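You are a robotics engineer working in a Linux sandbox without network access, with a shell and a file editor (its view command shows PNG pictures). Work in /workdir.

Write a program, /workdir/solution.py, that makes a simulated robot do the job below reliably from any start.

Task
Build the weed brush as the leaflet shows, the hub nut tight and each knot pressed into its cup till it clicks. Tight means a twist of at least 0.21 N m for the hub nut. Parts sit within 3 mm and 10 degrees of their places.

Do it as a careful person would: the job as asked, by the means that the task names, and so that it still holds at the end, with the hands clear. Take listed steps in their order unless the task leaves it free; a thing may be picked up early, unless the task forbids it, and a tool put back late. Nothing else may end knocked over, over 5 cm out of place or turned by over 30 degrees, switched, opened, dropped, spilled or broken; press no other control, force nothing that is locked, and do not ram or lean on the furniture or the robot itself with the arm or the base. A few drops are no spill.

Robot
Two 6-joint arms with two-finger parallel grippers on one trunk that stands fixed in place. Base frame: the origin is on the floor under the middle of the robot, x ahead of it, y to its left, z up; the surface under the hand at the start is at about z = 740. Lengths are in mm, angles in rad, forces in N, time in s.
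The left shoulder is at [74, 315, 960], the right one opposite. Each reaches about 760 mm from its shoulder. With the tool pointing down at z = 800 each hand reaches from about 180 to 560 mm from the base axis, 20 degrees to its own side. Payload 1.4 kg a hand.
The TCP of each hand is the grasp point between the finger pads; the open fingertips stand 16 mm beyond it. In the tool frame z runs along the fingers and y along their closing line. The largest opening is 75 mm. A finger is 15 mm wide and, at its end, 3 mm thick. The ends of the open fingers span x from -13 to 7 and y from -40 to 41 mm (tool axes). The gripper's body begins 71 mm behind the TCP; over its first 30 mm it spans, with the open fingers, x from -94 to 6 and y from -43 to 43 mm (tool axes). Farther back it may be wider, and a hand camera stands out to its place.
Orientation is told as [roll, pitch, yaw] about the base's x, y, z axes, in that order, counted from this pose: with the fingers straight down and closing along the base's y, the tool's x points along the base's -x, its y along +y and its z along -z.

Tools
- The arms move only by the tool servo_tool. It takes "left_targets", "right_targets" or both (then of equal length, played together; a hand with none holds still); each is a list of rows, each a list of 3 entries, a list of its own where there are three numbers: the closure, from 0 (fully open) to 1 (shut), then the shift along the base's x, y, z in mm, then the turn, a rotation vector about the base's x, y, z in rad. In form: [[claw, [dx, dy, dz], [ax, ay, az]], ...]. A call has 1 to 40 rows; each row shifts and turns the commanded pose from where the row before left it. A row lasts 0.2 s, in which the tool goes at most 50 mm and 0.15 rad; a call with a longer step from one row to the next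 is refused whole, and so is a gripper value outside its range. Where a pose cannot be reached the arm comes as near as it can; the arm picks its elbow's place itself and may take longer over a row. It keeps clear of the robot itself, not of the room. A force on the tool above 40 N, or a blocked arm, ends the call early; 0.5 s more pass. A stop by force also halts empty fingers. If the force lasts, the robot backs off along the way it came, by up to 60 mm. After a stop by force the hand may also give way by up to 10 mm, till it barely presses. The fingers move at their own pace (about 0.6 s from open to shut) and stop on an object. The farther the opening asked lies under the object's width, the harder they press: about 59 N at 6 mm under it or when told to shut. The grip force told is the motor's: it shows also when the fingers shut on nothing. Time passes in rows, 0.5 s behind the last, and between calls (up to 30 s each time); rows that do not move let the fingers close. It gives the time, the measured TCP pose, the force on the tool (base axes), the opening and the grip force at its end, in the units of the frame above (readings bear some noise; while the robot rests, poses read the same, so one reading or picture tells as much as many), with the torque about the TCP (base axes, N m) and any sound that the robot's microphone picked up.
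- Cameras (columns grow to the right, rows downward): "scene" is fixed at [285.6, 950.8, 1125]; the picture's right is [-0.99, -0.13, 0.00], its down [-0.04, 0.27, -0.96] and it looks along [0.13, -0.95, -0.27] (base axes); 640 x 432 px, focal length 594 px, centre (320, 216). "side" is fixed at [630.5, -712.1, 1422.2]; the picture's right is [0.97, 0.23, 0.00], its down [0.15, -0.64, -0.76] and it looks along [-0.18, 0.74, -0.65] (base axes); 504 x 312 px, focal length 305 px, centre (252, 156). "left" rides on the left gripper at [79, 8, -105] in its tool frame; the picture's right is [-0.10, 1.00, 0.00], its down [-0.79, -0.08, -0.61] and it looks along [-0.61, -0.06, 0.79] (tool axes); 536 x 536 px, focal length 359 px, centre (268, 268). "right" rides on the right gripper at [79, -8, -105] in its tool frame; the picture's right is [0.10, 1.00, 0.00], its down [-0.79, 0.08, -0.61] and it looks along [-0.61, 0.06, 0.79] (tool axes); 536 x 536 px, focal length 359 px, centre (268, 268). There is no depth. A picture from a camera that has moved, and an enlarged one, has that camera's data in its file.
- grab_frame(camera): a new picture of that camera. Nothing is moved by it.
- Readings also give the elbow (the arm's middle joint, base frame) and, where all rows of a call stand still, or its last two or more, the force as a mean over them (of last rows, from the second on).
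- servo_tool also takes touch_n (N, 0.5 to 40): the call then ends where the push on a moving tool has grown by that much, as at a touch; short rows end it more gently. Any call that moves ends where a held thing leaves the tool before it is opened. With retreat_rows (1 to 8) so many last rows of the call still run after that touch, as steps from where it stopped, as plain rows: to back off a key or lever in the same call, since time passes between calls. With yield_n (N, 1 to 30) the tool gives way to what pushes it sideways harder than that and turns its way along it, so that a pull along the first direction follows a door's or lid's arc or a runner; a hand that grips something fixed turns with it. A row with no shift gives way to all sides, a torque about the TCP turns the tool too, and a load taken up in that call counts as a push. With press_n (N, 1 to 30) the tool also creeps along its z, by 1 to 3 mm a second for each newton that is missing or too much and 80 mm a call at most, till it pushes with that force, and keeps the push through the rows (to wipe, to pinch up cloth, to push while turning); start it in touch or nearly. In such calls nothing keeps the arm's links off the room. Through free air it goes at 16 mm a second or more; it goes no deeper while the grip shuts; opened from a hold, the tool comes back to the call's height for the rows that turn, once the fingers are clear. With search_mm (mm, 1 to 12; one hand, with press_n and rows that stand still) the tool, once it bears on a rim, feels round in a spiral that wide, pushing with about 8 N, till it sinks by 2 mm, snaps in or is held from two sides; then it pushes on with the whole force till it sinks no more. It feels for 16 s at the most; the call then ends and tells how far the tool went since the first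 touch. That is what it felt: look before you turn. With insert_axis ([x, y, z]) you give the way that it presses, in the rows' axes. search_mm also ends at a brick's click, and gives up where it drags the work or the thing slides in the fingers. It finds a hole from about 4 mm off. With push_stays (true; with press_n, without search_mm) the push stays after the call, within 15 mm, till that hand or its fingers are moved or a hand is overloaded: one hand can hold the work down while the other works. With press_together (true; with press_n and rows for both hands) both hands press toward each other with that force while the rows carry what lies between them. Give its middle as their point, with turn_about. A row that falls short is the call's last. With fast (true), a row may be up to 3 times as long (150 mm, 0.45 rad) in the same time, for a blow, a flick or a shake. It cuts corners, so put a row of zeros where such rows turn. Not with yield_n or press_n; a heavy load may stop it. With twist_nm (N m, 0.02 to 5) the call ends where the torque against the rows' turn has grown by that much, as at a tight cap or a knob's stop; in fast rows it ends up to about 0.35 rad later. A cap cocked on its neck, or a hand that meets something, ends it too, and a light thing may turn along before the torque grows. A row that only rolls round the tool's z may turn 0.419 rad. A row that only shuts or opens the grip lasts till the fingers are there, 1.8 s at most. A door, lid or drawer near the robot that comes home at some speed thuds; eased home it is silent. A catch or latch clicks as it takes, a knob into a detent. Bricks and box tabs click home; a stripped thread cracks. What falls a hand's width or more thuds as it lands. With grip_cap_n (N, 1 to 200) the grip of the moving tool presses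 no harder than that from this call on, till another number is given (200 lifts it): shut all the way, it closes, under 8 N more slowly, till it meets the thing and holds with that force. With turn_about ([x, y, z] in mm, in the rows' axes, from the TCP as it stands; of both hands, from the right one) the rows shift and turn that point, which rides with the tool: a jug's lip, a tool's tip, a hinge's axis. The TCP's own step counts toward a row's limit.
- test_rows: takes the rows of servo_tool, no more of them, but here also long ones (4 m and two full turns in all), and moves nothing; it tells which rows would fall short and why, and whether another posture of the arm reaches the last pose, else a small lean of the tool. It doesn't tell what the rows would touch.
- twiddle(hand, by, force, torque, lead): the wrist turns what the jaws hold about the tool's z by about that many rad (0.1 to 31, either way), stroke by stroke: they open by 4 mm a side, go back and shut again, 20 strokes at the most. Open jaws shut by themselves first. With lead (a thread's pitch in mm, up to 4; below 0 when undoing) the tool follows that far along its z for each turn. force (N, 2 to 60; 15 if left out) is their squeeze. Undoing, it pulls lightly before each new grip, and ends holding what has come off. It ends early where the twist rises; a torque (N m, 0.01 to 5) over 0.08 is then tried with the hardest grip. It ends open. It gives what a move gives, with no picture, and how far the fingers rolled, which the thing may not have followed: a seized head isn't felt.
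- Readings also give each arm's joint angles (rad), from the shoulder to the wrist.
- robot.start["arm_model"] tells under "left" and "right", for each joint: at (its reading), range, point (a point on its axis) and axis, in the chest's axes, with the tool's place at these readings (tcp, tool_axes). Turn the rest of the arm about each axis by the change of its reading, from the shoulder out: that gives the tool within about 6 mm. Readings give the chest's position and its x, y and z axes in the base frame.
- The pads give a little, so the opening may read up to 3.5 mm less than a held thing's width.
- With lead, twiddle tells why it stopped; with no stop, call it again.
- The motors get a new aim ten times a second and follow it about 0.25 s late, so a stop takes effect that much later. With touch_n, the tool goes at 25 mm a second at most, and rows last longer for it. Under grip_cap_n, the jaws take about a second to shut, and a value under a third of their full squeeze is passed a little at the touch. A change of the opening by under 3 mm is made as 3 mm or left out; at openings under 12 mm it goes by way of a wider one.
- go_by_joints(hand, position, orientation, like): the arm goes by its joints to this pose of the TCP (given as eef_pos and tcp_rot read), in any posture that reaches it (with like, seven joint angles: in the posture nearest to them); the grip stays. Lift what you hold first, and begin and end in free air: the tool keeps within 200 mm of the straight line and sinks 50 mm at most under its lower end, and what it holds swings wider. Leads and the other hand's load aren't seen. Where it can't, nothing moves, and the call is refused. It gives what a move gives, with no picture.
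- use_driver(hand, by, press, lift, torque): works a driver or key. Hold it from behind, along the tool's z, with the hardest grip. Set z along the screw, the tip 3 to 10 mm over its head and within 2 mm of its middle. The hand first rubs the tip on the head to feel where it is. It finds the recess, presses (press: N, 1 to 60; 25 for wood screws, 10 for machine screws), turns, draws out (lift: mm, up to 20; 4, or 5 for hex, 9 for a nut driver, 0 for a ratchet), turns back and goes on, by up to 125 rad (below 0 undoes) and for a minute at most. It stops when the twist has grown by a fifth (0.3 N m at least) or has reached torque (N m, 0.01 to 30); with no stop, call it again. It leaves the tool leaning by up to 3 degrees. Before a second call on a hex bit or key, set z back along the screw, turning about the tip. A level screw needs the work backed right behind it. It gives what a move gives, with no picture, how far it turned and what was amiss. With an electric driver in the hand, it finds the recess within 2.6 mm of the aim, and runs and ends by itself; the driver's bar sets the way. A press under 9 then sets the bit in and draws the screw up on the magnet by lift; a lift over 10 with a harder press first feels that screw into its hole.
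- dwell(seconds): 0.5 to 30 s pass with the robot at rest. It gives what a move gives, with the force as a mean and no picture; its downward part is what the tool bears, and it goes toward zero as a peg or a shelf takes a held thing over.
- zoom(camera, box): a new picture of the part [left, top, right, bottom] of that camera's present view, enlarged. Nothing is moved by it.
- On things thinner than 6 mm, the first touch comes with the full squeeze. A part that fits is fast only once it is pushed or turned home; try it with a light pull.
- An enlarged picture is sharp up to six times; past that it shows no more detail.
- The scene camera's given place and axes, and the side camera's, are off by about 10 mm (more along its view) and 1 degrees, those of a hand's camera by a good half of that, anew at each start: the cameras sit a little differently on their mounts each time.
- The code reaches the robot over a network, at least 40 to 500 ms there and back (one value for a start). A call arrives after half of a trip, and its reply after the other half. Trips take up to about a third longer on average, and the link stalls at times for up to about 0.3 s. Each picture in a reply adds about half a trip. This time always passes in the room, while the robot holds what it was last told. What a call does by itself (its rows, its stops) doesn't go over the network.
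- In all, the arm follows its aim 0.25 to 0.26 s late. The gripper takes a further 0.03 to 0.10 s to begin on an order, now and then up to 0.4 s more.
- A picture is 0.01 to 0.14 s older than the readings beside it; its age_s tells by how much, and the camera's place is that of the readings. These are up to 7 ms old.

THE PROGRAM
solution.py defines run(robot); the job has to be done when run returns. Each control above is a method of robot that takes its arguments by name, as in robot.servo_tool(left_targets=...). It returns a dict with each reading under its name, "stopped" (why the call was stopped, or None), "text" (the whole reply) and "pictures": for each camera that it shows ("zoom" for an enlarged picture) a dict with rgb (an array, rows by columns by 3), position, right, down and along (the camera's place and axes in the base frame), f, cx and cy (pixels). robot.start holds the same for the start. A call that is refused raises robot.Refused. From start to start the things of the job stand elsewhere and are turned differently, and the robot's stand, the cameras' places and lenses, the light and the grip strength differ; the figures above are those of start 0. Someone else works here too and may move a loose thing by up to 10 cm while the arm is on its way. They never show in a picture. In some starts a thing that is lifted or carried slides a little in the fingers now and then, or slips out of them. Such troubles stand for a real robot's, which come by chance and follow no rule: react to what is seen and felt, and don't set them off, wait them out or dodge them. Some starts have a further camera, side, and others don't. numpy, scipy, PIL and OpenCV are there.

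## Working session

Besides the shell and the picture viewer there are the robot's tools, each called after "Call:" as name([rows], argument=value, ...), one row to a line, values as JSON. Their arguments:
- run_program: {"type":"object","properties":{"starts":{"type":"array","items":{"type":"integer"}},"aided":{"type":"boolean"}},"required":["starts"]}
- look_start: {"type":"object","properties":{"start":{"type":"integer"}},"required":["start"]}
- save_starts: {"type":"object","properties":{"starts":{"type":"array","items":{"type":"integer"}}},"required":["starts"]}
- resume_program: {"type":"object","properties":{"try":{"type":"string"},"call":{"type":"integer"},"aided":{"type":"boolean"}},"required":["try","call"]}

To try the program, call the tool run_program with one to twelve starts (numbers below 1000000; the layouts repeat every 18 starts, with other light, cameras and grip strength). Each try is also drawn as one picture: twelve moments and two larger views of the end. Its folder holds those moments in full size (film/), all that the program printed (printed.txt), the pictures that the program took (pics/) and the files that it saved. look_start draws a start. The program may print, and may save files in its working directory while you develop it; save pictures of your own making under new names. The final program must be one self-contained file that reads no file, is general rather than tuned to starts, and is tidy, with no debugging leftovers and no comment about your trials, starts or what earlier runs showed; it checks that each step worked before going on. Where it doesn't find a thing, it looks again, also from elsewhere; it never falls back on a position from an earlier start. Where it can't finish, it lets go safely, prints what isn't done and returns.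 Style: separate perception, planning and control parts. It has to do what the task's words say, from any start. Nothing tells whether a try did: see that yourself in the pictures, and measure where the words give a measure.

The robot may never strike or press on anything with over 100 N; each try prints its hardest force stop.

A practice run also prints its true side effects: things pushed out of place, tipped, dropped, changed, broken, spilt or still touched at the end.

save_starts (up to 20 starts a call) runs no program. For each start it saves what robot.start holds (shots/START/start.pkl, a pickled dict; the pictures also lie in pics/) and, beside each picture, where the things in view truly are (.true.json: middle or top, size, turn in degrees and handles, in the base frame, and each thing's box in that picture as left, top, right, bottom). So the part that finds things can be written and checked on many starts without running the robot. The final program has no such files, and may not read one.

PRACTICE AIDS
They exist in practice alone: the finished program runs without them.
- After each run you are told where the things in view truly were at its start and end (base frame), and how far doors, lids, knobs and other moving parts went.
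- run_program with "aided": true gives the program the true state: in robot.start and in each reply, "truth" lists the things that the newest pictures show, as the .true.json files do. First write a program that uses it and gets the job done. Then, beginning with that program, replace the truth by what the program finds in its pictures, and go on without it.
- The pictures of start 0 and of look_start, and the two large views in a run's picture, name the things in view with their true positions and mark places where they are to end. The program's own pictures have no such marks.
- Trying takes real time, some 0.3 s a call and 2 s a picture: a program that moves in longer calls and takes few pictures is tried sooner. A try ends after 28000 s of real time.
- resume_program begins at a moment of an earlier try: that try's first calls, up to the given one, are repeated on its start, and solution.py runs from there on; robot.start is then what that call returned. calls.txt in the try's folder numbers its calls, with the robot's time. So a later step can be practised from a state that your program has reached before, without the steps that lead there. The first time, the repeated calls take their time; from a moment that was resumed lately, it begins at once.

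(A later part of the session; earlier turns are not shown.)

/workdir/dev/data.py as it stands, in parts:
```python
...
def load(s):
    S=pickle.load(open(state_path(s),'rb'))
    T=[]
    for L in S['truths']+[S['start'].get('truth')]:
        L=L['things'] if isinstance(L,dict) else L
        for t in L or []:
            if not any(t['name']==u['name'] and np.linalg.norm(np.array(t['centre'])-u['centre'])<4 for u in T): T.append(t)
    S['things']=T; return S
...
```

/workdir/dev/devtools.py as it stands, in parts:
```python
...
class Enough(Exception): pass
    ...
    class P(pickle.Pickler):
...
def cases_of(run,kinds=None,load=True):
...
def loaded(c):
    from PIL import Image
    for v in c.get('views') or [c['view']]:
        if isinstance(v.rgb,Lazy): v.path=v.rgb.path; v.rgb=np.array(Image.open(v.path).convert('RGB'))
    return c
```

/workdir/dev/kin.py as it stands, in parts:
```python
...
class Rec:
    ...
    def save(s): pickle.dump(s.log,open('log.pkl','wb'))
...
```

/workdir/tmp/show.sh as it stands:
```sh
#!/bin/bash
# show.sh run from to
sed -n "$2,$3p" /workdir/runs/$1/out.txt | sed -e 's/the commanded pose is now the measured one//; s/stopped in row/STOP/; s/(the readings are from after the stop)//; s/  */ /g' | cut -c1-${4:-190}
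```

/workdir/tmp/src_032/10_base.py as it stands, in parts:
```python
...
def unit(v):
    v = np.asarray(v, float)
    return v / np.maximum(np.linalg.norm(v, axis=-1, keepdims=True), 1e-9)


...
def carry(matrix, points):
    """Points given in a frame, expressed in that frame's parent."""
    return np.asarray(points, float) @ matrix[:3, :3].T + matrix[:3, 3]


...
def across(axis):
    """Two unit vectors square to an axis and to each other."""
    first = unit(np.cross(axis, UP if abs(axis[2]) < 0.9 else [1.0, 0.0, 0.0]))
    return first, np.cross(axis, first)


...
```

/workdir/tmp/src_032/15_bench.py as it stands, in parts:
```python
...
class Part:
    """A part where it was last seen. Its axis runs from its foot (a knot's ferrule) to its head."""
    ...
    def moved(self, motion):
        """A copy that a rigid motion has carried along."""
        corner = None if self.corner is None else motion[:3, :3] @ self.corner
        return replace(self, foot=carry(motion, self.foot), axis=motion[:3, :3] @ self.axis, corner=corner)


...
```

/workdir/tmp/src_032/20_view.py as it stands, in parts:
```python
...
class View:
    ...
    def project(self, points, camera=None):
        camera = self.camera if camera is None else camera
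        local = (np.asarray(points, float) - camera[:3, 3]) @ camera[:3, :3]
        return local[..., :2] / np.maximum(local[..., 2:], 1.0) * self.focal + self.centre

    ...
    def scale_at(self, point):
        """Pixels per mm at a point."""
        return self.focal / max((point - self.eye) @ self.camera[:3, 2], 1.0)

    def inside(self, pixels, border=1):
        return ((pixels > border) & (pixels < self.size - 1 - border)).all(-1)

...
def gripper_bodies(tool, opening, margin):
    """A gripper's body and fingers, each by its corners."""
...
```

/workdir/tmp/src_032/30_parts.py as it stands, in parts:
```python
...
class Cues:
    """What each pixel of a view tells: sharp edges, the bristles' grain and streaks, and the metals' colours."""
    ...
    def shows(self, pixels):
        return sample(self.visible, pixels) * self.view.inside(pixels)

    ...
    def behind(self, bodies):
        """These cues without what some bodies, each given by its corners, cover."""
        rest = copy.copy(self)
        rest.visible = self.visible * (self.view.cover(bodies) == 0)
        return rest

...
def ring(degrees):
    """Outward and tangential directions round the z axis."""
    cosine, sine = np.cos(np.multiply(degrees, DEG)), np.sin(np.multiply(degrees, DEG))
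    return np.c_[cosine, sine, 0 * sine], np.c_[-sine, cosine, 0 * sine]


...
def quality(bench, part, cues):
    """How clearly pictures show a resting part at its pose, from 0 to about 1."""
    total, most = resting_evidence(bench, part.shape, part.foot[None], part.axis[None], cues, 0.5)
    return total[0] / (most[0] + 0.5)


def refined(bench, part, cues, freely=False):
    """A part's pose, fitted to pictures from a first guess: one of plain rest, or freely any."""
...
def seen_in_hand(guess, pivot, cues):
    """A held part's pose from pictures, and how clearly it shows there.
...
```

```bash
cd /workdir; tmp/show.sh 032_start60 438 462 220; echo ...; tmp/show.sh 032_start60 538 558 220;  echo ...; tmp/show.sh 032_start56 124 143 220; echo ...; tmp/show.sh 032_start58 80 125 220
```

```text
 #283 t=687.1 r[7] p=[449.3, -16.3, 822.2] F=[0.5, -1.2, 1.0] Mz=0.01 w=22.4 
 #284 t=688.5 r[2] p=[449.8, -15.9, 822.7] F=[-1.4, -1.4, -0.6] Mz=0.0 w=34.6 
 #285 t=690.1 r[4] p=[439.0, -21.3, 861.9] F=[1.1, 1.2, 0.1] Mz=0.01 w=34.6 
 off [-0.2 -0.3 -4. ] 0.2 elbow 77
SAVED job_285 t=690.1 cpu=50 rss=301 clock=17:28
===== 8 press in white knot 5
PICK left white knot [276.24 53.93 756.42] [ 0.51 -0.81 0.3 ] seat 11.5 angle 105 open 26.0 cost 0.5
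 #286 t=694.9 r[13] p=[275.6, -406.9, 979.2] F=[0.2, 0.0, 0.0] Mz=0.0 w=34.6 
 #287 t=697.7 l[10] p=[257.4, 105.8, 815.2] F=[0.5, 0.2, 0.9] Mz=-0.01 w=36.5 
 #288 zoom left
 seen white knot [277.57 48.6 756.42] ax=[ 0.58 -0.76 0.3 ] tilt=72.8 | ERR [ 2.8 -5.4 0. ] tilt=80 yaw=70.0 white knot q 0.41 open 22.0 cost 2.0
 #289 t=700.3 l[5] p=[262.3, 80.5, 786.7] F=[-1.1, 0.7, 0.3] Mz=-0.03 w=22.4 
 off [-0.4 -0.5 1. ] 0.1 elbow 147
 #290 t=701.8 l[3] p=[264.3, 75.3, 777.6] F=[-0.3, -0.2, 0.3] Mz=-0.04 w=22.4 
 off [ 0.6 0.1 -0.1] 0.1 elbow 146
 #291 t=703.4 l[4] p=[261.0, 65.4, 764.1] F=[-3.7, 1.5, 4.4] Mz=0.03 w=22.2 
 off [-4.5 0.5 0.9] 1.2 elbow 145
 #292 t=704.5 l[1] p=[261.0, 64.3, 763.6] F=[-2.6, 0.4, 2.9] Mz=0.02 w=22.2 
 off [-4.5 -0.5 0.4] 1.0 elbow 145
 #293 t=705.7 l[2] p=[261.0, 64.2, 763.6] F=[-2.8, 1.9, 4.8] Mz=0.03 w=22.2 
 #294 t=707.5 l[5] p=[267.6, 103.2, 813.8] F=[0.6, -0.7, -0.5] Mz=0.09 w=22.4 
 off [ 7.9 0.2 -1.8] 2.0 elbow 147
!!! the left hand did not get hold of the white knot ['_run_code', '<module>', 'run', 'whole', 'go_on', 'persist', 'fit_knot', 'pick']
Trouble: the left hand did not get hold of the white knot.
 #295 t=711.8 l[17] p=[428.3, 37.9, 941.9] F=[-0.1, -0.3, -0.4] Mz=-0.01 w=75.0 
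...
PICK right white knot [277.57 48.6 756.42] [ 0.58 -0.76 0.3 ] seat 11.5 angle -65 open 26.0 cost 1.1
 #339 t=803.9 l[12] p=[275.6, 400.9, 980.6] F=[-0.1, -0.4, 0.3] Mz=0.0 w=35.0 
 #340 t=808.1 r[17] p=[262.1, 64.0, 857.4] F=[0.8, -1.5, 0.5] Mz=-0.01 w=35.7 
 #341 zoom right
 #342 t=811.6 r[11] p=[285.8, 79.5, 826.2] F=[0.2, -0.5, 0.3] Mz=0.02 w=35.7 
 #343 zoom right
 seen white knot [274.98 54.17 756.42] ax=[ 0.66 -0.7 0.3 ] tilt=72.8 | ERR [1.2 1.2 0. ] tilt=81 yaw=73.0 white knot q 0.61 open 26.0 cost 1.7
 #344 t=814.3 r[5] p=[264.1, 79.6, 784.7] F=[0.6, 1.6, 0.8] Mz=0.01 w=25.8 
 off [-1.1 -2.7 -2.8] 1.0 elbow 55
 #345 t=815.9 r[3] p=[262.8, 82.4, 780.7] F=[2.7, 3.8, -0.9] Mz=0.03 w=25.8 
 off [1. 1.1 2.3] 0.3 elbow 57
 #346 t=817.5 r[4] p=[258.6, 81.0, 771.6] F=[2.5, 2.6, 4.4] Mz=-0.05 w=25.6 
 off [ 3. 1.5 10. ] 0.9 elbow 61
 #347 t=818.5 r[1] p=[257.9, 81.8, 770.0] F=[0.9, -1.6, 7.9] Mz=-0.01 w=25.6 
 off [2.4 2.3 8.4] 0.7 elbow 60
 #348 t=819.7 r[2] p=[257.9, 81.6, 770.2] F=[0.5, -0.2, 7.2] Mz=-0.01 w=25.6 
 #349 t=821.5 r[5] p=[274.5, 83.3, 804.0] F=[-2.0, -3.5, -0.5] Mz=-0.03 w=25.8 
 off [ -5. -2.3 -18.2] 1.6 elbow 46
!!! the right hand did not get hold of the white knot ['_run_code', '<module>', 'run', 'whole', 'go_on', 'persist', 'fit_knot', 'pick']
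Trouble: the right hand did not get hold of the white knot.
 #350 t=826.9 r[22] p=[276.4, -406.3, 980.1] F=[-0.3, 0.7, 0.1] Mz=0.0 w=25.8 
...
PICK right nut [302.53 85.39 759.5 ] [0. 0. 1.] seat 15.0 angle 15 open 42.0 cost 0.0
 #99 t=197.7 l[11] p=[276.2, 395.0, 980.4] F=[-2.3, 0.0, -0.9] Mz=-0.05 w=74.9 
 #100 t=200.6 r[11] p=[258.0, 81.1, 856.0] F=[0.2, 0.7, -0.2] Mz=-0.01 w=50.9 
 #101 zoom right
 #102 t=203.5 r[9] p=[291.1, 66.5, 838.6] F=[-0.2, 0.0, -0.8] Mz=-0.03 w=50.9 
 #103 zoom right
 seen nut [303.86 86.8 759.5 ] ax=[0. 0. 1.] tilt=0.0 | ERR [0.1 1.8 0.1] tilt=0 yaw=-156.0 hub nut q 0.87 open 42.0 cost 0.0
 #104 t=205.7 r[4] p=[301.3, 75.2, 805.0] F=[0.3, 0.7, 0.0] Mz=-0.01 w=41.8 
 off [2. 1.4 1.6] 0.4 elbow 85
 #105 t=207.0 r[3] p=[298.9, 73.8, 791.2] F=[0.1, -0.7, -0.6] Mz=0.02 w=41.8 
 off [-1.6 -2.3 -2.6] 0.4 elbow 86
 #106 t=208.5 r[4] p=[304.6, 81.9, 777.9] F=[0.3, 1.8, -0.2] Mz=-0.01 w=41.8 
 off [1.4 1.8 1.4] 0.2 elbow 84
 #107 t=209.4 r[1] p=[300.9, 77.2, 772.0] F=[-0.8, -0.9, 0.6] Mz=0.01 w=41.8 
 off [-2.2 -2.9 -4.5] 0.6 elbow 85
 #108 t=210.6 r[2] p=[300.4, 77.6, 772.2] F=[0.4, -1.0, 0.4] Mz=0.04 w=41.8 
 #109 t=212.3 r[5] p=[294.8, 67.8, 842.1] F=[-1.8, -1.3, -0.2] Mz=-0.02 w=41.8 
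 off [0.9 2.2 3.1] 0.2 elbow 84
!!! the right hand did not get hold of the nut ['<module>', 'run', 'whole', 'go_on', 'persist', 'set_nut', 'carry_to', 'pick']
Trouble: the right hand did not get hold of the nut.
...
===== 0 put the drive hub on
PICK right hub [295.67 -62.4 756.5 ] [0. 0. 1.] seat 8.5 angle 5 open 56.0 cost 2.2
 #78 t=163.3 r[16] p=[262.3, -40.4, 851.2] F=[-0.7, -1.1, 0.2] Mz=0.0 w=66.0 
 #79 zoom right
 #80 t=166.2 r[9] p=[289.8, -69.6, 833.3] F=[0.4, 1.6, -0.5] Mz=0.0 w=66.0 
 #81 zoom right
 seen hub [297.12 -61.12 756.5 ] ax=[0. 0. 1.] tilt=0.0 corner=21.5 | ERR [0.3 1.9 0.1] tilt=0 yaw=-69.0 drive hub q 0.72 open 56.0 cost 2.2
 #82 t=168.3 r[4] p=[293.5, -65.6, 796.0] F=[0.0, -0.2, -0.9] Mz=-0.01 w=56.0 
 off [ 0.1 -0.4 -0.3] 0.4 elbow 110
 #83 t=169.6 r[3] p=[293.7, -64.9, 785.4] F=[2.4, 2.6, -0.7] Mz=-0.05 w=56.0 
 off [-0.3 -0.3 -0.9] 0.4 elbow 111
 #84 t=171.1 r[4] p=[294.5, -63.6, 768.8] F=[-0.6, -0.5, -0.5] Mz=0.0 w=56.0 
 off [-0.2 -0.4 0.4] 0.3 elbow 111
 #85 t=172.7 r[2] p=[294.9, -63.5, 767.6] F=[-0.4, -0.3, 0.2] Mz=-0.04 w=0.0 
 take False 0.0 part in tool [-0.13 0.12 9.16] [-0.09 0. -1. ]
 #86 t=174.2 r[2] p=[294.6, -64.0, 767.1] F=[-0.2, -0.3, 0.0] Mz=0.0 w=56.0 
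 #87 t=175.9 r[5] p=[292.1, -65.6, 835.9] F=[-0.7, -0.1, -0.6] Mz=-0.01 w=56.0 
 off [1.3 1.1 2.9] 0.2 elbow 107
!!! the right hand did not get hold of the hub ['<module>', 'run', 'whole', 'go_on', 'persist', 'fit_hub', 'carry_to', 'pick']
Trouble: the right hand did not get hold of the hub.
 #88 t=179.0 r[12] p=[277.8, -401.3, 980.4] F=[-0.9, 2.5, -1.8] Mz=-0.03 w=56.0 
 #89 t=183.3 l[18] p=[426.0, -8.4, 930.7] F=[-0.5, 1.0, -1.0] Mz=-0.03 w=75.0 
 #90 zoom left
 DISC_TURN -2
 disc (array([455.3, -19.9]), -0.06) []
PICK right hub [297.12 -61.12 756.5 ] [0. 0. 1.] seat 8.5 angle 10 open 56.0 cost 2.3
 #91 t=187.9 l[14] p=[273.7, 405.3, 978.7] F=[1.3, 0.6, 1.0] Mz=0.01 w=75.0 
 #92 t=192.5 r[19] p=[253.3, -64.9, 846.6] F=[0.4, -0.2, 0.7] Mz=-0.02 w=66.0 
 #93 zoom right
 #94 t=195.3 r[9] p=[293.0, -73.5, 832.2] F=[0.9, -0.4, 0.0] Mz=0.02 w=66.0 
 #95 zoom right
!!! the hub is no longer where it was ['whole', 'go_on', 'persist', 'fit_hub', 'carry_to', 'pick', 'inspect']
Trouble: the hub is no longer where it was.
 #96 t=199.3 r[13] p=[326.8, -6.2, 917.2] F=[-0.1, -0.1, -0.4] Mz=0.0 w=74.8 
 #97 zoom right
 #98 t=202.7 r[12] p=[337.9, -92.0, 916.5] F=[-0.2, 0.8, 0.1] Mz=0.02 w=74.8 
 #99 zoom right
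 #100 t=205.6 r[9] p=[252.0, -34.3, 913.9] F=[0.2, 0.7, 0.5] Mz=0.02 w=74.8 
 #101 zoom right
 #102 t=210.3 r[13] p=[279.3, -400.8, 980.4] F=[1.7, 0.0, 0.6] Mz=-0.03 w=74.8 
 #103 t=214.7 l[18] p=[426.0, -8.1, 931.1] F=[0.3, 0.3, -0.6] Mz=0.01 w=75.0 
 #104 zoom left
 DISC_TURN 0
 disc (array([455.6, -19.8]), -0.06) []
 #105 t=218.7 l[14] p=[273.9, 403.5, 979.8] F=[0.6, 0.0, 1.2] Mz=-0.02 w=75.0 
 #106 t=221.8 l[12] p=[354.0, 381.5, 888.0] F=[-1.1, -0.1, -0.4] Mz=0.01 w=75.0 
```

```bash
cd /workdir; tmp/show.sh 032_start44 570 592 200 | grep -v " off \["; grep -n "PICK.*white\|seen white" runs/032_start44/out.txt | cut -c1-200; grep -n FOUND runs/032_*/out.txt; ./py - <<'E'
from replay import *
job=pickle.load(open('runs/032_start44/job_77.pkl','rb'))
for p in job.bench.parts: print(p.name,p.middle,p.axis,round(p.clearness,2),np.array(p.tones).round(2).tolist())
E
```

```text
 #362 t=839.3 l[6] p=[406.0, 59.4, 819.5] F=[-0.5, -0.5, 0.4] Mz=-0.03 w=23.1 
 #363 t=840.7 l[2] p=[406.9, 58.8, 820.3] F=[0.4, 0.6, -1.0] Mz=-0.04 w=34.0 
 #364 t=842.4 l[4] p=[399.1, 63.6, 863.1] F=[-2.1, 1.5, -1.2] Mz=-0.02 w=34.0 
SAVED job_364 t=842.4 cpu=59 rss=288 clock=17:33
===== 9 press in white knot 6
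PICK left knot [408.48 271.41 770.75] [-0.96 0.28 0.09] seat 52.0 angle -50 open 34.5 cost 0.2
 #365 t=847.1 r[12] p=[276.4, -402.0, 978.2] F=[0.1, -0.3, -1.2] Mz=-0.02 w=74.9 
 #366 t=850.7 l[14] p=[350.4, 289.9, 832.7] F=[0.0, 0.0, -0.1] Mz=0.01 w=45.9 
 #367 zoom left
!!! the knot is no longer where it was ['run', 'whole', 'go_on', 'persist', 'fit_knot', 'pick', 'inspect']
Trouble: the knot is no longer where it was.
 #368 t=855.5 l[14] p=[434.7, 312.8, 914.4] F=[-0.1, 1.2, -0.5] Mz=0.03 w=74.9 
 #369 zoom left
 #370 t=859.3 l[12] p=[444.3, 215.1, 916.7] F=[-0.2, 0.7, 0.1] Mz=0.0 w=74.9 
 #371 zoom left
 #372 t=862.5 l[9] p=[371.6, 261.6, 917.1] F=[1.3, -0.2, -0.3] Mz=0.0 w=74.9 
 #373 zoom left
 #374 t=867.4 l[12] p=[427.5, 44.0, 936.3] F=[-0.8, 0.6, -0.8] Mz=-0.01 w=74.9 
 #375 zoom left
 DISC_TURN -1
 disc (array([456.2, 28.6]), 1.58) []
 #376 t=871.5 l[12] p=[277.7, 395.6, 981.5] F=[3.1, 0.1, 1.2] Mz=0.0 w=74.9 
252:PICK left white knot [359.27 280.93 779.5 ] [0. 0. 1.] seat 52.0 angle 20 open 36.5 cost 0.0
255:  seen white knot [361.8  280.68 779.5 ] ax=[0. 0. 1.] tilt=0.0 | ERR [ 1.  -0.3  0.1] tilt=0 yaw=-90.0 white knot q 0.63 open 36.5 cost 0.0
287:PICK right white knot [ 360.28 -165.22  779.5 ] [0. 0. 1.] seat 52.0 angle 25 open 36.5 cost 0.2
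291:  seen white knot [ 363.17 -163.87  779.5 ] ax=[0. 0. 1.] tilt=0.0 | ERR [2.4 1.1 0.1] tilt=0 yaw=-90.0 white knot q 0.57 open 36.5 cost 0.2
324:PICK right white knot [ 475.43 -326.64  758.75] [-0.97  0.21  0.09] seat 11.5 angle -85 open 26.0 cost 0.0
328:  seen white knot [ 475.8  -327.39  758.75] ax=[-0.97  0.21  0.09] tilt=84.8 | ERR [-0.  -0.4  0.4] tilt=85 yaw=-85.0 white knot q 0.75 open 26.0 cost 0.0
362:PICK right white knot [377.02 181.03 758.75] [0.89 0.45 0.09] seat 11.5 angle 110 open 26.0 cost 0.1
366:  seen white knot [378.21 181.14 758.75] ax=[0.9  0.43 0.09] tilt=84.8 | ERR [0.4 0.1 0.4] tilt=85 yaw=134.0 white knot q 0.84 open 26.0 cost 0.1
420:PICK right white knot [ 351.78 -128.78  758.75] [-0.98  0.2   0.09] seat 52.0 angle -75 open 36.5 cost 0.1
424:  seen white knot [ 351.94 -129.1   758.75] ax=[-0.98  0.2   0.09] tilt=84.8 | ERR [0.1 0.9 0.4] tilt=85 yaw=-84.0 white knot q 0.92 open 36.5 cost 0.1
520:PICK right white knot [ 399.11 -231.76  770.58] [-0.7   0.71  0.09] seat 11.5 angle -80 open 24.0 cost 1.2
526:  seen white knot [ 394.49 -238.49  770.75] ax=[-0.78  0.62  0.09] tilt=84.8 | ERR [-0.3 -1.5 -0.6] tilt=85 yaw=-125.0 white knot q 0.78 open 24.0 cost 1.4
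1022:PICK left white knot [324.36 361.4  758.75] [-0.96 -0.25  0.09] seat 52.0 angle -90 open 36.5 cost 0.0
1025:  seen white knot [325.26 361.8  758.75] ax=[-0.97 -0.24  0.09] tilt=84.8 | ERR [-1.5  0.8  0.4] tilt=85 yaw=89.0 white knot q 0.78 open 36.5 cost 0.0
runs/032_start44/out.txt:78:FOUND [('white', 5), ('brown', 6), ('black', 6)] 19
runs/032_start45/out.txt:78:FOUND [('white', 6), ('brown', 6), ('black', 6)] 20
runs/032_start54/out.txt:78:FOUND [('white', 6), ('brown', 6), ('black', 6)] 20
runs/032_start55/out.txt:78:FOUND [('white', 6), ('brown', 6), ('black', 6)] 20
runs/032_start56/out.txt:78:FOUND [('white', 6), ('brown', 6), ('black', 6)] 20
runs/032_start57/out.txt:78:FOUND [('white', 6), ('brown', 6), ('black', 6)] 20
runs/032_start58/out.txt:78:FOUND [('white', 6), ('brown', 6), ('black', 6)] 20
runs/032_start60/out.txt:78:FOUND [('white', 6), ('brown', 6), ('black', 6)] 20
runs/032_start64/out.txt:78:FOUND [('white', 6), ('brown', 6), ('black', 6)] 20
runs/032_start88/out.txt:78:FOUND [('white', 6), ('brown', 6), ('black', 6)] 20
black knot [ 384.02 -320.69  758.75] [-0.97  0.24  0.09] 0.87 [[-0.25999999046325684, -0.9100000262260437], [-0.30000001192092896, -1.090000033378601]]
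white knot [ 351.8  -129.83  758.75] [-0.98  0.2   0.09] 0.84 [[-0.23000000417232513, 0.30000001192092896], [-0.1899999976158142, 0.11999999731779099], [-0.20000000298023224, 0.4000000059604645]]
nut [ 296.71 -147.2   759.5 ] [0. 0. 1.] 0.83 []
hub [278.12 189.45 756.5 ] [0. 0. 1.] 0.79 []
brown knot [ 514.15 -171.63  758.75] [0.24 0.97 0.09] 0.78 [[0.20000000298023224, -0.6000000238418579], [0.23000000417232513, -0.6399999856948853], [0.3199999928474426, -0.7400000095367432]]
black knot [ 526.24 -263.2   758.75] [ 0.08 -0.99  0.09] 0.77 [[-0.11999999731779099, -1.4900000095367432], [-0.25, -1.6100000143051147], [-0.1899999976158142, -1.6200000047683716]]
brown knot [ 513.37 -122.77  758.75] [0.99 0.05 0.09] 0.73 [[0.5699999928474426, -0.949999988079071], [0.4300000071525574, -0.6200000047683716], [0.5099999904632568, -0.699999988079071], [0.6000000238418579, -0.9700000286102295]]
white knot [377.02 181.03 758.75] [0.89 0.45 0.09] 0.73 [[-0.12999999523162842, -0.05999999865889549], [-0.18000000715255737, 0.029999999329447746], [-0.20999999344348907, -0.009999999776482582]]
black knot [ 392.66 -117.3   758.75] [ 0.97 -0.23  0.09] 0.71 [[-0.2800000011920929, -1.2400000095367432], [-0.28999999165534973, -1.309999942779541], [-0.33000001311302185, -1.2899999618530273]]
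brown knot [ 580.14 -187.34  756.97] [-0.97 -0.19  0.15] 0.68 [[0.2199999988079071, -0.38999998569488525], [0.3700000047683716, -0.6399999856948853], [0.3100000023841858, -0.5699999928474426]]
black knot [542.21 181.99 758.75] [ 0.27 -0.96  0.09] 0.68 [[-0.23999999463558197, -1.4500000476837158], [-0.20000000298023224, -1.4700000286102295], [-0.23000000417232513, -1.4900000095367432]]
black knot [524.84 347.64 758.75] [-0.19 -0.98  0.09] 0.67 [[-0.20999999344348907, -1.100000023841858], [-0.15000000596046448, -1.340000033378601]]
white knot [ 475.43 -326.64  758.75] [-0.97  0.21  0.09] 0.66 [[-0.17000000178813934, 0.12999999523162842]]
black knot [521.67 252.87 758.75] [0.6  0.79 0.09] 0.66 [[-0.18000000715255737, -1.1299999952316284], [-0.23000000417232513, -1.2200000286102295]]
white knot [ 360.28 -165.22  779.5 ] [0. 0. 1.] 0.65 [[-0.12999999523162842, -0.14000000059604645], [-0.23999999463558197, -0.36000001430511475]]
brown knot [417.2  279.47 779.5 ] [0. 0. 1.] 0.61 [[0.3799999952316284, -0.8600000143051147]]
brown knot [465.71 184.86 758.75] [ 0.97 -0.22  0.09] 0.61 [[0.46000000834465027, -0.7099999785423279], [0.4000000059604645, -0.6000000238418579], [0.41999998688697815, -0.5699999928474426]]
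brown knot [419.36 223.81 779.5 ] [0. 0. 1.] 0.56 [[0.12999999523162842, -0.6200000047683716], [0.25999999046325684, -0.7300000190734863]]
white knot [359.27 280.93 779.5 ] [0. 0. 1.] 0.47 [[-0.23000000417232513, -0.12999999523162842]]
```

```bash
cd /workdir; for i in $(seq 57); do if pgrep -f mkcases_old >/dev/null; then sleep 10; else break; fi; done; cat tmp/mk?.log
```

```text
032_start44 done
032_start45 done
032_start54 done
032_start55 done
032_start56 done
032_start57 done
032_start58 done
032_start60 done
032_start64 done
032_start88 done
```

```bash
cd /workdir; cat > tmp/r4.py <<'E'
from replay import *
from PIL import Image
run='032_start44'; P=np.array([325.5,361.5,758.5]); ims=[]
for c in cases_of(run,['review'],load=False):
    if c['spots'] is None:
        loaded(c); print(c['n'],len(c['bench'].parts))
        knot=Part('knot',P-30.5*unit([-.97,-.24,.09]),unit([-.97,-.24,.09]))
        for v in c['views']:
            if v.inside(v.project(P),-20):
                cue=Cues(v,P); k=refined(c['bench'],knot,[cue]); print('  ',v.call,v.project(P),round(quality(c['bench'],k,[cue]),2),k.middle,cue.shows(v.project(P[None])))
                if len(ims)<8: im=v.rgb.copy(); cv2.circle(im,tuple(v.project(P).astype(int).tolist()),40,(0,255,0),1); ims.append(cv2.resize(im,(450,450)))
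while len(ims)%4: ims.append(ims[0]*0)
Image.fromarray(np.concatenate([np.concatenate(ims[i:i+4],1) for i in range(0,len(ims),4)])).save('tmp/a.png')
E
./py tmp/r4.py
```

```text
414 19
   378 [154.46 258.27] 0.45 [325.2  361.33 758.75] [1.]
   380 [403.35  59.47] 0.15 [325.04 361.58 758.75] [1.]
455 19
   419 [204.28 339.34] 0.08 [325.17 360.61 758.75] [1.]
   421 [537.64 354.61] 0.32 [326.8  367.68 758.75] [0.]
   429 [351.66  58.43] 0.48 [325.39 361.03 758.75] [1.]
493 19
   457 [212.38 292.83] 0.44 [325.05 361.48 758.75] [1.]
   459 [553.8  189.88] 0.16 [323.02 363.88 758.75] [0.]
```

View /workdir/tmp/a.png

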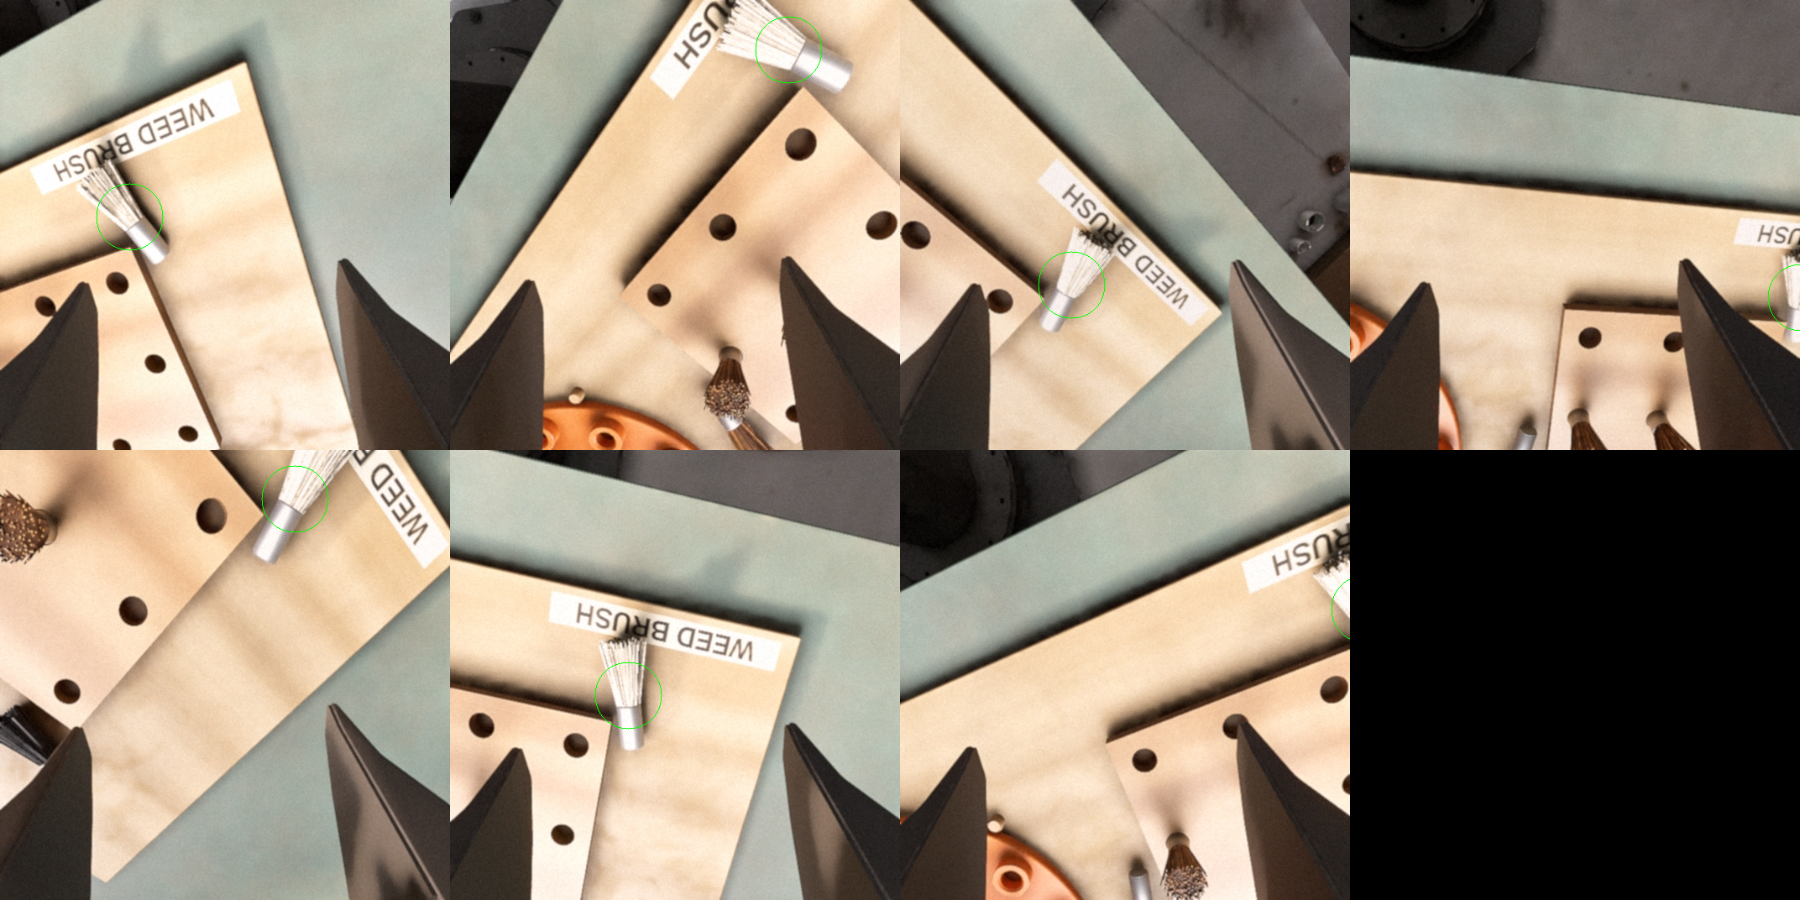

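```bash
cd /workdir; grep -c snap runs/032_*/out.txt; tmp/show.sh 032_start88 1690 1776 200 | grep -v " off \[" | grep -v "^ #.* [lr]\[" | cut -c1-200; tail -30 runs/032_start88/printed.txt | cut -c1-300
```

```text
runs/032_start44/out.txt:17
runs/032_start45/out.txt:11
runs/032_start54/out.txt:11
runs/032_start55/out.txt:17
runs/032_start56/out.txt:11
runs/032_start57/out.txt:18
runs/032_start58/out.txt:9
runs/032_start60/out.txt:18
runs/032_start64/out.txt:17
runs/032_start88/out.txt:17
SAVED job_1040 t=2258.8 cpu=137 rss=328 clock=18:14
===== 20 press in black knot 5
PICK right black knot [ 773.39 -149.6 758.75] [-0.93 -0.37 0.09] seat 52.0 angle -35 open 31.5 cost 11.0
 #1043 zoom right
!!! the black knot cannot be taken as planned ['run', 'whole', 'go_on', 'persist', 'fit_knot', 'pick', 'inspect']
Trouble: the black knot cannot be taken as planned.
 #1048 zoom left
 DISC_TURN 0
 disc (array([550.1, -43.8]), 44.73) []
PICK right black knot [ 794.77 -309.79 758.75] [0.39 0.92 0.09] seat 11.5 angle 125 open 19.0 cost 13.5
 #1051 zoom right
 seen black knot [ 792.11 -311.09 758.75] ax=[0.35 0.93 0.09] tilt=84.8 q 0.69 open 19.0 cost 13.5
 take True 11.3 part in tool [ 4.34 3.05 13.71] [-0.82 -0. 0.57]
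PASS from right to seat 52.0
 #1060 zoom left
 inhand q 0.86 dfoot [ 4.29 0.78 -5.26] dtop [ 3.18 2.58 -7.72] black knot [394.75 69.15 884.22] ax=[0.39 0.83 0.4 ] tilt=66.4
 take True 22.3 part in tool [0.2 0.38 6.31] [-0.5 -0.01 -0.87]
ENTER left [452.46 -69.44 759.5 ] lean 30
 #1070 zoom left
 #1071 zoom right
 disc (array([549.6, -44.3]), 44.98) []
 disc (array([548.6, -44.2]), 44.73) []
 inhand q 1.11 dfoot [-1.48 3.24 2.82] dtop [-3.03 3.15 2.8 ] black knot [449.7 -67.69 824.11] ax=[-0.02 -0. 1. ] tilt=1.3
SAVED job_1078 t=2344.5 cpu=140 rss=328 clock=18:17
===== 21 press in black knot 6
!!! no hand can bring a black knot to a cup ['_run_module_as_main', '_run_code', '<module>', 'run', 'whole', 'go_on', 'persist', 'fit_knot']
Trouble: no hand can bring a black knot to a cup.
 #1081 zoom left
 DISC_TURN 0
 disc None []
 #1084 zoom right
 DISC_TURN -1
 disc (array([549.7, -45. ]), 44.23) []
!!! no hand can bring a black knot to a cup ['_run_module_as_main', '_run_code', '<module>', 'run', 'whole', 'go_on', 'persist', 'fit_knot']
Traceback (most recent call last):
```

```bash
cd /workdir; tmp/show.sh 032_start88 780 930 210 | grep -v " off \[" 
```

```text
 #506 t=1155.0 r[5] p=[615.5, -77.5, 852.1] F=[1.1, 0.1, -1.2] Mz=-0.02 w=34.4 
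SAVED job_506 t=1155.0 cpu=80 rss=310 clock=17:42
===== 11 press in brown knot 2
PICK left brown knot [478.84 158.29 758.75] [-0.99 -0.14 0.09] seat 11.5 angle -65 open 26.0 cost 0.1
 #507 t=1159.8 r[15] p=[276.9, -405.5, 983.6] F=[2.3, 0.3, 0.4] Mz=-0.02 w=34.4 
 #508 t=1163.1 l[12] p=[471.2, 163.4, 825.1] F=[1.1, 0.2, -1.1] Mz=-0.02 w=36.0 
 #509 zoom left
 seen brown knot [480.95 158.03 758.75] ax=[-0.98 -0.15 0.09] tilt=84.8 | ERR [0.1 0. 0.4] tilt=85 yaw=80.0 brown knot q 1.0 open 26.0 cost 0.1
 #510 t=1165.5 l[4] p=[486.5, 164.2, 787.8] F=[-1.0, 0.2, -0.2] Mz=0.0 w=25.9 
 #511 t=1167.0 l[3] p=[490.0, 164.8, 778.6] F=[-0.2, -0.2, 0.3] Mz=0.01 w=25.9 
 #512 t=1168.7 l[4] p=[497.4, 165.9, 762.5] F=[-0.8, 0.1, -0.2] Mz=0.01 w=25.9 
 #513 t=1169.8 l[1] p=[495.4, 164.4, 760.8] F=[-4.0, 1.4, 0.4] Mz=0.01 w=25.9 
 #514 t=1171.3 l[2] p=[495.5, 164.7, 761.0] F=[0.4, -1.4, 1.6] Mz=0.02 w=12.4 
 take True 12.4 part in tool [-0.68 -0.86 9.95] [ 0.91 -0. -0.42]
 #515 t=1172.8 l[3] p=[495.4, 165.2, 777.2] F=[0.1, 0.0, 0.1] Mz=0.01 w=12.4 
PASS from left to seat 52.0
 #516 t=1176.1 l[10] p=[462.8, 85.7, 883.6] F=[0.1, -1.5, 0.7] Mz=0.02 w=12.4 
 #518 t=1181.8 r[22] p=[383.3, 6.3, 916.5] F=[-0.7, -0.9, 0.1] Mz=0.01 w=44.5 
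 #519 zoom right
 inhand q 0.49 dfoot [-0.95 0.3 -0.66] dtop [-0.41 1.35 0.75] brown knot [447.97 69.49 886.72] ax=[-0.6 -0.51 0.62] tilt=51.4 | ERR [-0.8 0.5 -0.7] tilt=54 yaw=86.0 brown knot
 #520 t=1184.3 r[4] p=[402.7, 37.4, 921.6] F=[-0.7, -0.6, -1.0] Mz=0.01 w=44.5 
 #521 t=1185.8 r[3] p=[410.1, 43.9, 917.3] F=[0.2, -0.9, 0.0] Mz=-0.02 w=44.5 
 #522 t=1187.5 r[4] p=[421.7, 55.9, 912.9] F=[-0.1, -1.1, 0.8] Mz=0.06 w=44.5 
 #523 t=1189.0 r[2] p=[421.9, 56.1, 911.9] F=[-0.6, -0.4, -0.5] Mz=-0.05 w=22.5 
 take True 22.5 part in tool [-1.81 -0.37 6.8 ] [-0.5 0. -0.87]
 #524 t=1190.5 l[2] p=[463.1, 85.5, 882.2] F=[-0.3, 0.3, 0.5] Mz=0.02 w=25.6 
 #525 t=1192.1 l[4] p=[463.9, 106.5, 940.5] F=[0.3, 0.1, 0.9] Mz=-0.01 w=25.6 
ENTER right [ 573.96 -142.06 759.5 ] lean 30
 #526 t=1195.2 l[11] p=[281.7, 392.8, 985.6] F=[0.1, -0.1, 0.2] Mz=0.01 w=25.6 
 #527 t=1199.0 r[14] p=[568.7, -142.1, 851.4] F=[-0.6, -0.4, 1.7] Mz=0.01 w=22.5 
 #528 t=1203.9 l[20] p=[401.6, -62.7, 893.1] F=[-0.1, -0.1, 0.5] Mz=0.04 w=75.1 
 #529 zoom right
 #530 zoom left
 disc (array([549. , -44.8]), 44.84) []
 disc (array([547.2, -42.7]), 45.02) []
 inhand q 0.82 dfoot [-2.29 -1.22 1.14] dtop [-2.42 -1.34 1.14] brown knot [ 571.78 -144.6 820.76] ax=[-0. -0. 1.] tilt=0.3 | ERR [-2. -0.6 1.4] tilt=2 yaw=31.0 brown knot
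 #531 t=1207.1 r[4] p=[571.4, -139.7, 840.9] F=[-0.7, -0.5, -0.4] Mz=0.01 w=22.5 
 #532 t=1209.2 r[6] p=[571.1, -138.4, 832.7] F=[-0.9, -0.7, 3.7] Mz=0.0 w=22.5 
 #533 t=1211.5 r[7] p=[569.9, -138.2, 831.7] F=[-1.6, -0.7, 5.4] Mz=0.0 w=22.5 
 #534 t=1214.0 r[8] p=[571.2, -138.0, 849.5] F=[0.3, -0.2, -0.4] Mz=0.01 w=22.5 
 #535 zoom right
 #536 zoom left
 disc (array([549.2, -45.3]), 44.93) []
 disc (array([546.8, -42.3]), 45.46) []
 inhand q 0.63 dfoot [-1.41 -0.22 -0.05] dtop [ 0.18 -0.01 -0.06] brown knot [ 573.61 -140.37 818.5 ] ax=[0.02 0.01 1. ] tilt=1.3 | ERR [-2.2 -1.4 1.1] tilt=2 yaw=31.0 brown knot
 #537 t=1217.4 r[5] p=[571.2, -141.8, 839.9] F=[1.2, 1.2, 0.1] Mz=0.01 w=22.5 
 #538 t=1219.5 r[6] p=[572.2, -142.2, 833.3] F=[-1.2, -0.4, 3.3] Mz=0.0 w=22.5 
 #539 t=1221.8 r[7] p=[572.0, -142.1, 832.6] F=[-0.5, 0.1, 5.8] Mz=-0.01 w=22.5 
 #540 t=1224.3 r[8] p=[574.2, -140.9, 851.2] F=[-0.5, 0.3, -0.7] Mz=-0.02 w=22.5 
 #541 zoom right
 #542 zoom left
 disc (array([549.3, -44.8]), 45.04) []
 disc (array([547.2, -42.4]), 45.3) []
 inhand q 0.62 dfoot [ 1.24 -0.31 -0.24] dtop [ 0.58 -0.01 -0.24] brown knot [ 578.13 -143.08 819.8 ] ax=[-0.01 0. 1. ] tilt=0.8 | ERR [-1.7 -0.1 1.4] tilt=4 yaw=31.0 brown knot
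 #543 t=1227.5 r[4] p=[570.5, -141.2, 841.1] F=[-0.2, -0.2, 0.3] Mz=0.02 w=22.5 
 #544 t=1229.5 r[6] p=[571.2, -139.5, 832.6] F=[-2.6, -0.7, 2.3] Mz=0.0 w=22.5 
 #545 t=1231.8 r[7] p=[570.5, -139.9, 832.0] F=[-1.6, 0.3, 3.1] Mz=0.02 w=22.5 
 #546 t=1234.3 r[8] p=[571.9, -139.4, 848.4] F=[0.6, 0.1, -0.8] Mz=0.02 w=22.5 
 #547 zoom right
 #548 zoom left
 disc (array([549.6, -44.8]), 45.17) []
 disc (array([547.3, -42.1]), 45.4) []
 inhand q 0.7 dfoot [0.02 0.18 0.09] dtop [-0.51 0.13 0.09] brown knot [ 575.43 -142.55 817.17] ax=[-0. 0. 1.] tilt=0.2 | ERR [-1.4 -0.5 1.8] tilt=2 yaw=30.0 brown knot
 #549 t=1237.3 r[3] p=[573.1, -139.3, 843.8] F=[-0.1, -0.5, 0.6] Mz=-0.02 w=22.5 
 #550 t=1239.6 r[7] p=[571.9, -139.6, 833.3] F=[-1.5, 0.6, 2.8] Mz=-0.02 w=22.5 
 #551 t=1241.9 r[7] p=[571.4, -139.7, 832.4] F=[-0.5, -1.2, 5.1] Mz=0.01 w=22.5 
 #552 t=1244.4 r[8] p=[572.3, -139.7, 849.2] F=[0.9, -0.4, 0.2] Mz=-0.01 w=22.5 
 #553 zoom right
 #554 zoom left
 disc (array([549.3, -44.3]), 45.08) []
 disc (array([546.9, -42.5]), 45.39) []
 inhand q 0.72 dfoot [-0.45 0.04 -0.12] dtop [-0.22 0.25 -0.12] brown knot [ 575.1 -141.99 817.87] ax=[0.01 0. 1. ] tilt=0.5 | ERR [-1.7 0. 1.5] tilt=2 yaw=30.0 brown knot
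 #555 t=1247.7 r[4] p=[573.8, -138.9, 845.2] F=[-0.2, -0.1, 1.5] Mz=0.05 w=22.5 
 #556 t=1250.0 r[7] p=[571.0, -139.9, 832.3] F=[-1.1, -1.5, 2.5] Mz=0.03 w=22.5 
 #557 t=1252.2 r[7] p=[570.8, -140.3, 831.4] F=[-2.1, -1.0, 4.9] Mz=-0.01 w=22.5 
 #558 t=1254.7 r[8] p=[570.4, -140.4, 846.6] F=[0.6, 0.3, -0.7] Mz=-0.01 w=22.5 
 #559 zoom right
 #560 zoom left
 disc (array([549.4, -44.2]), 45.16) []
 disc (array([546.9, -42.6]), 45.7) []
 inhand q 0.75 dfoot [0.16 0.09 2.22] dtop [-0.77 -0.8 2.22] brown knot [ 572.73 -142.81 817.52] ax=[-0. -0.01 1. ] tilt=0.7 | ERR [-2.1 0.2 3.1] tilt=2 yaw=30.0 brown knot
 #561 t=1257.9 r[3] p=[574.0, -139.3, 840.3] F=[-1.4, -1.1, 0.8] Mz=0.02 w=22.5 
 #562 t=1260.1 r[7] p=[573.6, -138.6, 832.9] F=[-0.6, -0.7, 5.3] Mz=0.02 w=22.5 
 #563 t=1262.4 r[7] p=[573.2, -138.3, 832.3] F=[-2.3, -0.7, 6.4] Mz=0.0 w=22.5 
 #564 t=1264.9 r[8] p=[572.5, -137.8, 845.7] F=[1.0, 0.1, -0.4] Mz=0.01 w=22.5 
 #565 zoom right
 #566 zoom left
 disc (array([549.5, -44.6]), 45.19) []
 disc (array([546.8, -42.3]), 45.86) []
 inhand q 0.63 dfoot [-0.14 0.1 -2.04] dtop [-0.77 -0.39 -2.05] brown knot [ 574.7 -141.86 814.62] ax=[-0.01 -0.01 1. ] tilt=0.8 | ERR [-3.1 -0.9 1.2] tilt=1 yaw=31.0 brown knot
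 #567 t=1268.0 r[3] p=[575.7, -137.3, 843.6] F=[-1.4, 0.4, 0.8] Mz=-0.01 w=22.5 
 #568 t=1270.2 r[7] p=[574.5, -137.7, 833.6] F=[1.6, 0.4, 3.1] Mz=-0.02 w=22.5 
 #569 t=1272.5 r[7] p=[573.8, -136.8, 832.6] F=[-1.5, -0.5, 4.8] Mz=-0.01 w=22.5 
 #570 t=1275.0 r[8] p=[573.5, -137.5, 846.6] F=[0.2, 0.2, -1.3] Mz=0.02 w=22.5 
 #571 zoom right
 #572 zoom left
 disc (array([549.9, -45. ]), 45.31) []
 disc (array([547.3, -42.2]), 45.72) []
 inhand q 0.63 dfoot [ 0.02 -0.27 1.97] dtop [0.48 0.69 1.96] brown knot [ 575. -140.74 817.67] ax=[0.02 0.02 1. ] tilt=1.5 | ERR [-1.8 -0.7 3.3] tilt=1 yaw=32.0 brown knot
 #573 t=1278.4 r[5] p=[573.8, -141.5, 840.3] F=[1.3, 0.6, -0.9] Mz=0.03 w=22.5 
 #574 t=1280.7 r[7] p=[576.5, -140.0, 833.6] F=[-0.2, 1.1, 3.3] Mz=0.01 w=22.5 
 #575 t=1283.0 r[7] p=[576.2, -139.9, 832.6] F=[-1.4, -0.4, 5.1] Mz=-0.01 w=22.5 
 #576 t=1285.5 r[8] p=[576.8, -140.5, 847.9] F=[0.4, -0.8, -1.2] Mz=0.02 w=22.5 
!!! the brown knot does not go into its place ['<module>', 'run', 'whole', 'go_on', 'persist', 'fit_knot', 'enter']
Trouble: the brown knot does not go into its place.
LAY right brown knot
 #577 t=1289.7 l[16] p=[281.3, 392.4, 984.9] F=[1.6, 0.4, 2.3] Mz=-0.07 w=75.1 
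 #578 t=1292.8 r[11] p=[379.7, 73.2, 847.4] F=[-1.4, -1.4, 0.3] Mz=0.0 w=22.5 
 #579 t=1294.4 r[3] p=[377.6, 74.8, 824.8] F=[-3.0, -3.3, 0.5] Mz=-0.05 w=22.5 
```

```bash
cd /workdir; cat > dev/draw.py <<'E'
from replay import *
from PIL import Image
def overlay(view,parts=(),bench=None,centre=None,half=None,size=480,label=''):
    "crop round centre (half in mm) with outlines"
    if centre is None: u,h=view.size/2,view.size[0]/2
    else: u,h=view.project(centre),half*view.scale_at(centre)
    k=size/(2*h); M=np.array([[k,0,size/2-k*u[0]],[0,k,size/2-k*u[1]]])
    im=cv2.warpAffine(view.rgb,M,(size,size),flags=cv2.INTER_CUBIC)
    def dots(pts,c):
        for p in view.project(pts)@M[:,:2].T+M[:,2]:
            if abs(p).max()<5000: cv2.circle(im,tuple(np.round(p*16).astype(int).tolist()),14,c,-1,cv2.LINE_AA,4)
    R=ring(np.arange(0,360,15))[0]
    for p,c in parts:
        for h_ in OUTLINES[p.shape]: dots(p.at(h_[0])+h_[1]*R[:,:2]@np.array(across(p.axis)),c)
    if bench:
        for m in carry(bench.disc,CUPS): dots(np.r_[m+CUP_RADIUS*R,m+7.5*R[::2]],(0,255,255))
    cv2.putText(im,label,(4,16),0,0.5,(255,255,0),1)
    return im
def sheet(ims,cols=4,path='/workdir/tmp/a.png'):
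    ims=list(ims)
    while len(ims)%cols: ims.append(ims[0]*0)
    Image.fromarray(np.concatenate([np.concatenate(ims[i:i+cols],1) for i in range(0,len(ims),cols)])).save(path)
def true_of(c,p,reach=25):
    L=[t for t in c['truth'] or [] if t['name'].endswith(p.shape)]
    if L:
        t=min(L,key=lambda t:np.linalg.norm(t['centre']-p.middle))
        if np.linalg.norm(t['centre']-p.middle)<reach: return t
E
cat > tmp/r5.py <<'E'
from draw import *
ims=[]
for a in sys.argv[1:]:
    s,ns=a.split(':'); ns=[int(x) for x in ns.split(',')]
    for c in cases_of('032_start'+s,['held'],load=False):
        if c['n'] in ns:
            loaded(c); guess=c['held'].moved(c['tool']); hiding=gripper_bodies(c['tool'],c['opening'],2)
            cues=[Cues(v,guess.middle).behind([] if v.model.hand==c['hand'] else hiding) for v in c['views']]
            fit,q=seen_in_hand(guess,c['seat'].height,cues); t=true_of(c,fit); print(c['n'],q,t)
            for v in c['views']:
                d=unit(v.eye-fit.foot); ims.append(overlay(v,[(fit,(0,255,0))],c['bench'],fit.at(5),48,label=f"{s}:{c['n']} az {np.degrees(np.arctan2(d[1],d[0])):.0f} el {np.degrees(np.arcsin(d[2])):.0f}"))
sheet(ims)
E
./py tmp/r5.py 88:530,542,560 64:458 ; grep -n "ENTER" runs/032_start44/out.txt | sed -n 11,14p;  grep -n "ENTER" runs/032_start54/out.txt | sed -n 16,18p
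```

```text
530 0.8217291897675657 {'name': 'brown knot', 'centre': [573.0, -144.0, 819.0], 'size': [25.0, 25.0, 61.0], 'yaw': 31.0, 'tilt': 2, 'foot_top_z': [788.0, 850.0]}
542 0.6178875545631874 {'name': 'brown knot', 'centre': [579.0, -143.0, 818.0], 'size': [25.0, 25.0, 61.0], 'yaw': 31.0, 'tilt': 4, 'foot_top_z': [787.0, 850.0]}
560 0.7499111358757332 {'name': 'brown knot', 'centre': [574.0, -143.0, 814.0], 'size': [25.0, 25.0, 61.0], 'yaw': 30.0, 'tilt': 2, 'foot_top_z': [783.0, 845.0]}
458 0.4773156049006875 {'name': 'brown knot', 'centre': [604.0, -61.0, 818.0], 'size': [25.0, 25.0, 61.0], 'yaw': -76.0, 'tilt': 1, 'foot_top_z': [788.0, 849.0]}
1201:ENTER right [506.94 -57.9  759.5 ] lean 35
1289:ENTER right [508.78 -57.49 759.5 ] lean 30
1386:ENTER right [502.97 -58.91 759.5 ] lean 15
1495:ENTER right [405.86 -57.55 759.5 ] lean 25
1100:ENTER left [558.81 -57.81 759.5 ] lean 40
1176:ENTER right [559.42 -56.25 759.5 ] lean 30
1372:ENTER right [470.38 122.23 759.5 ] lean 35
```

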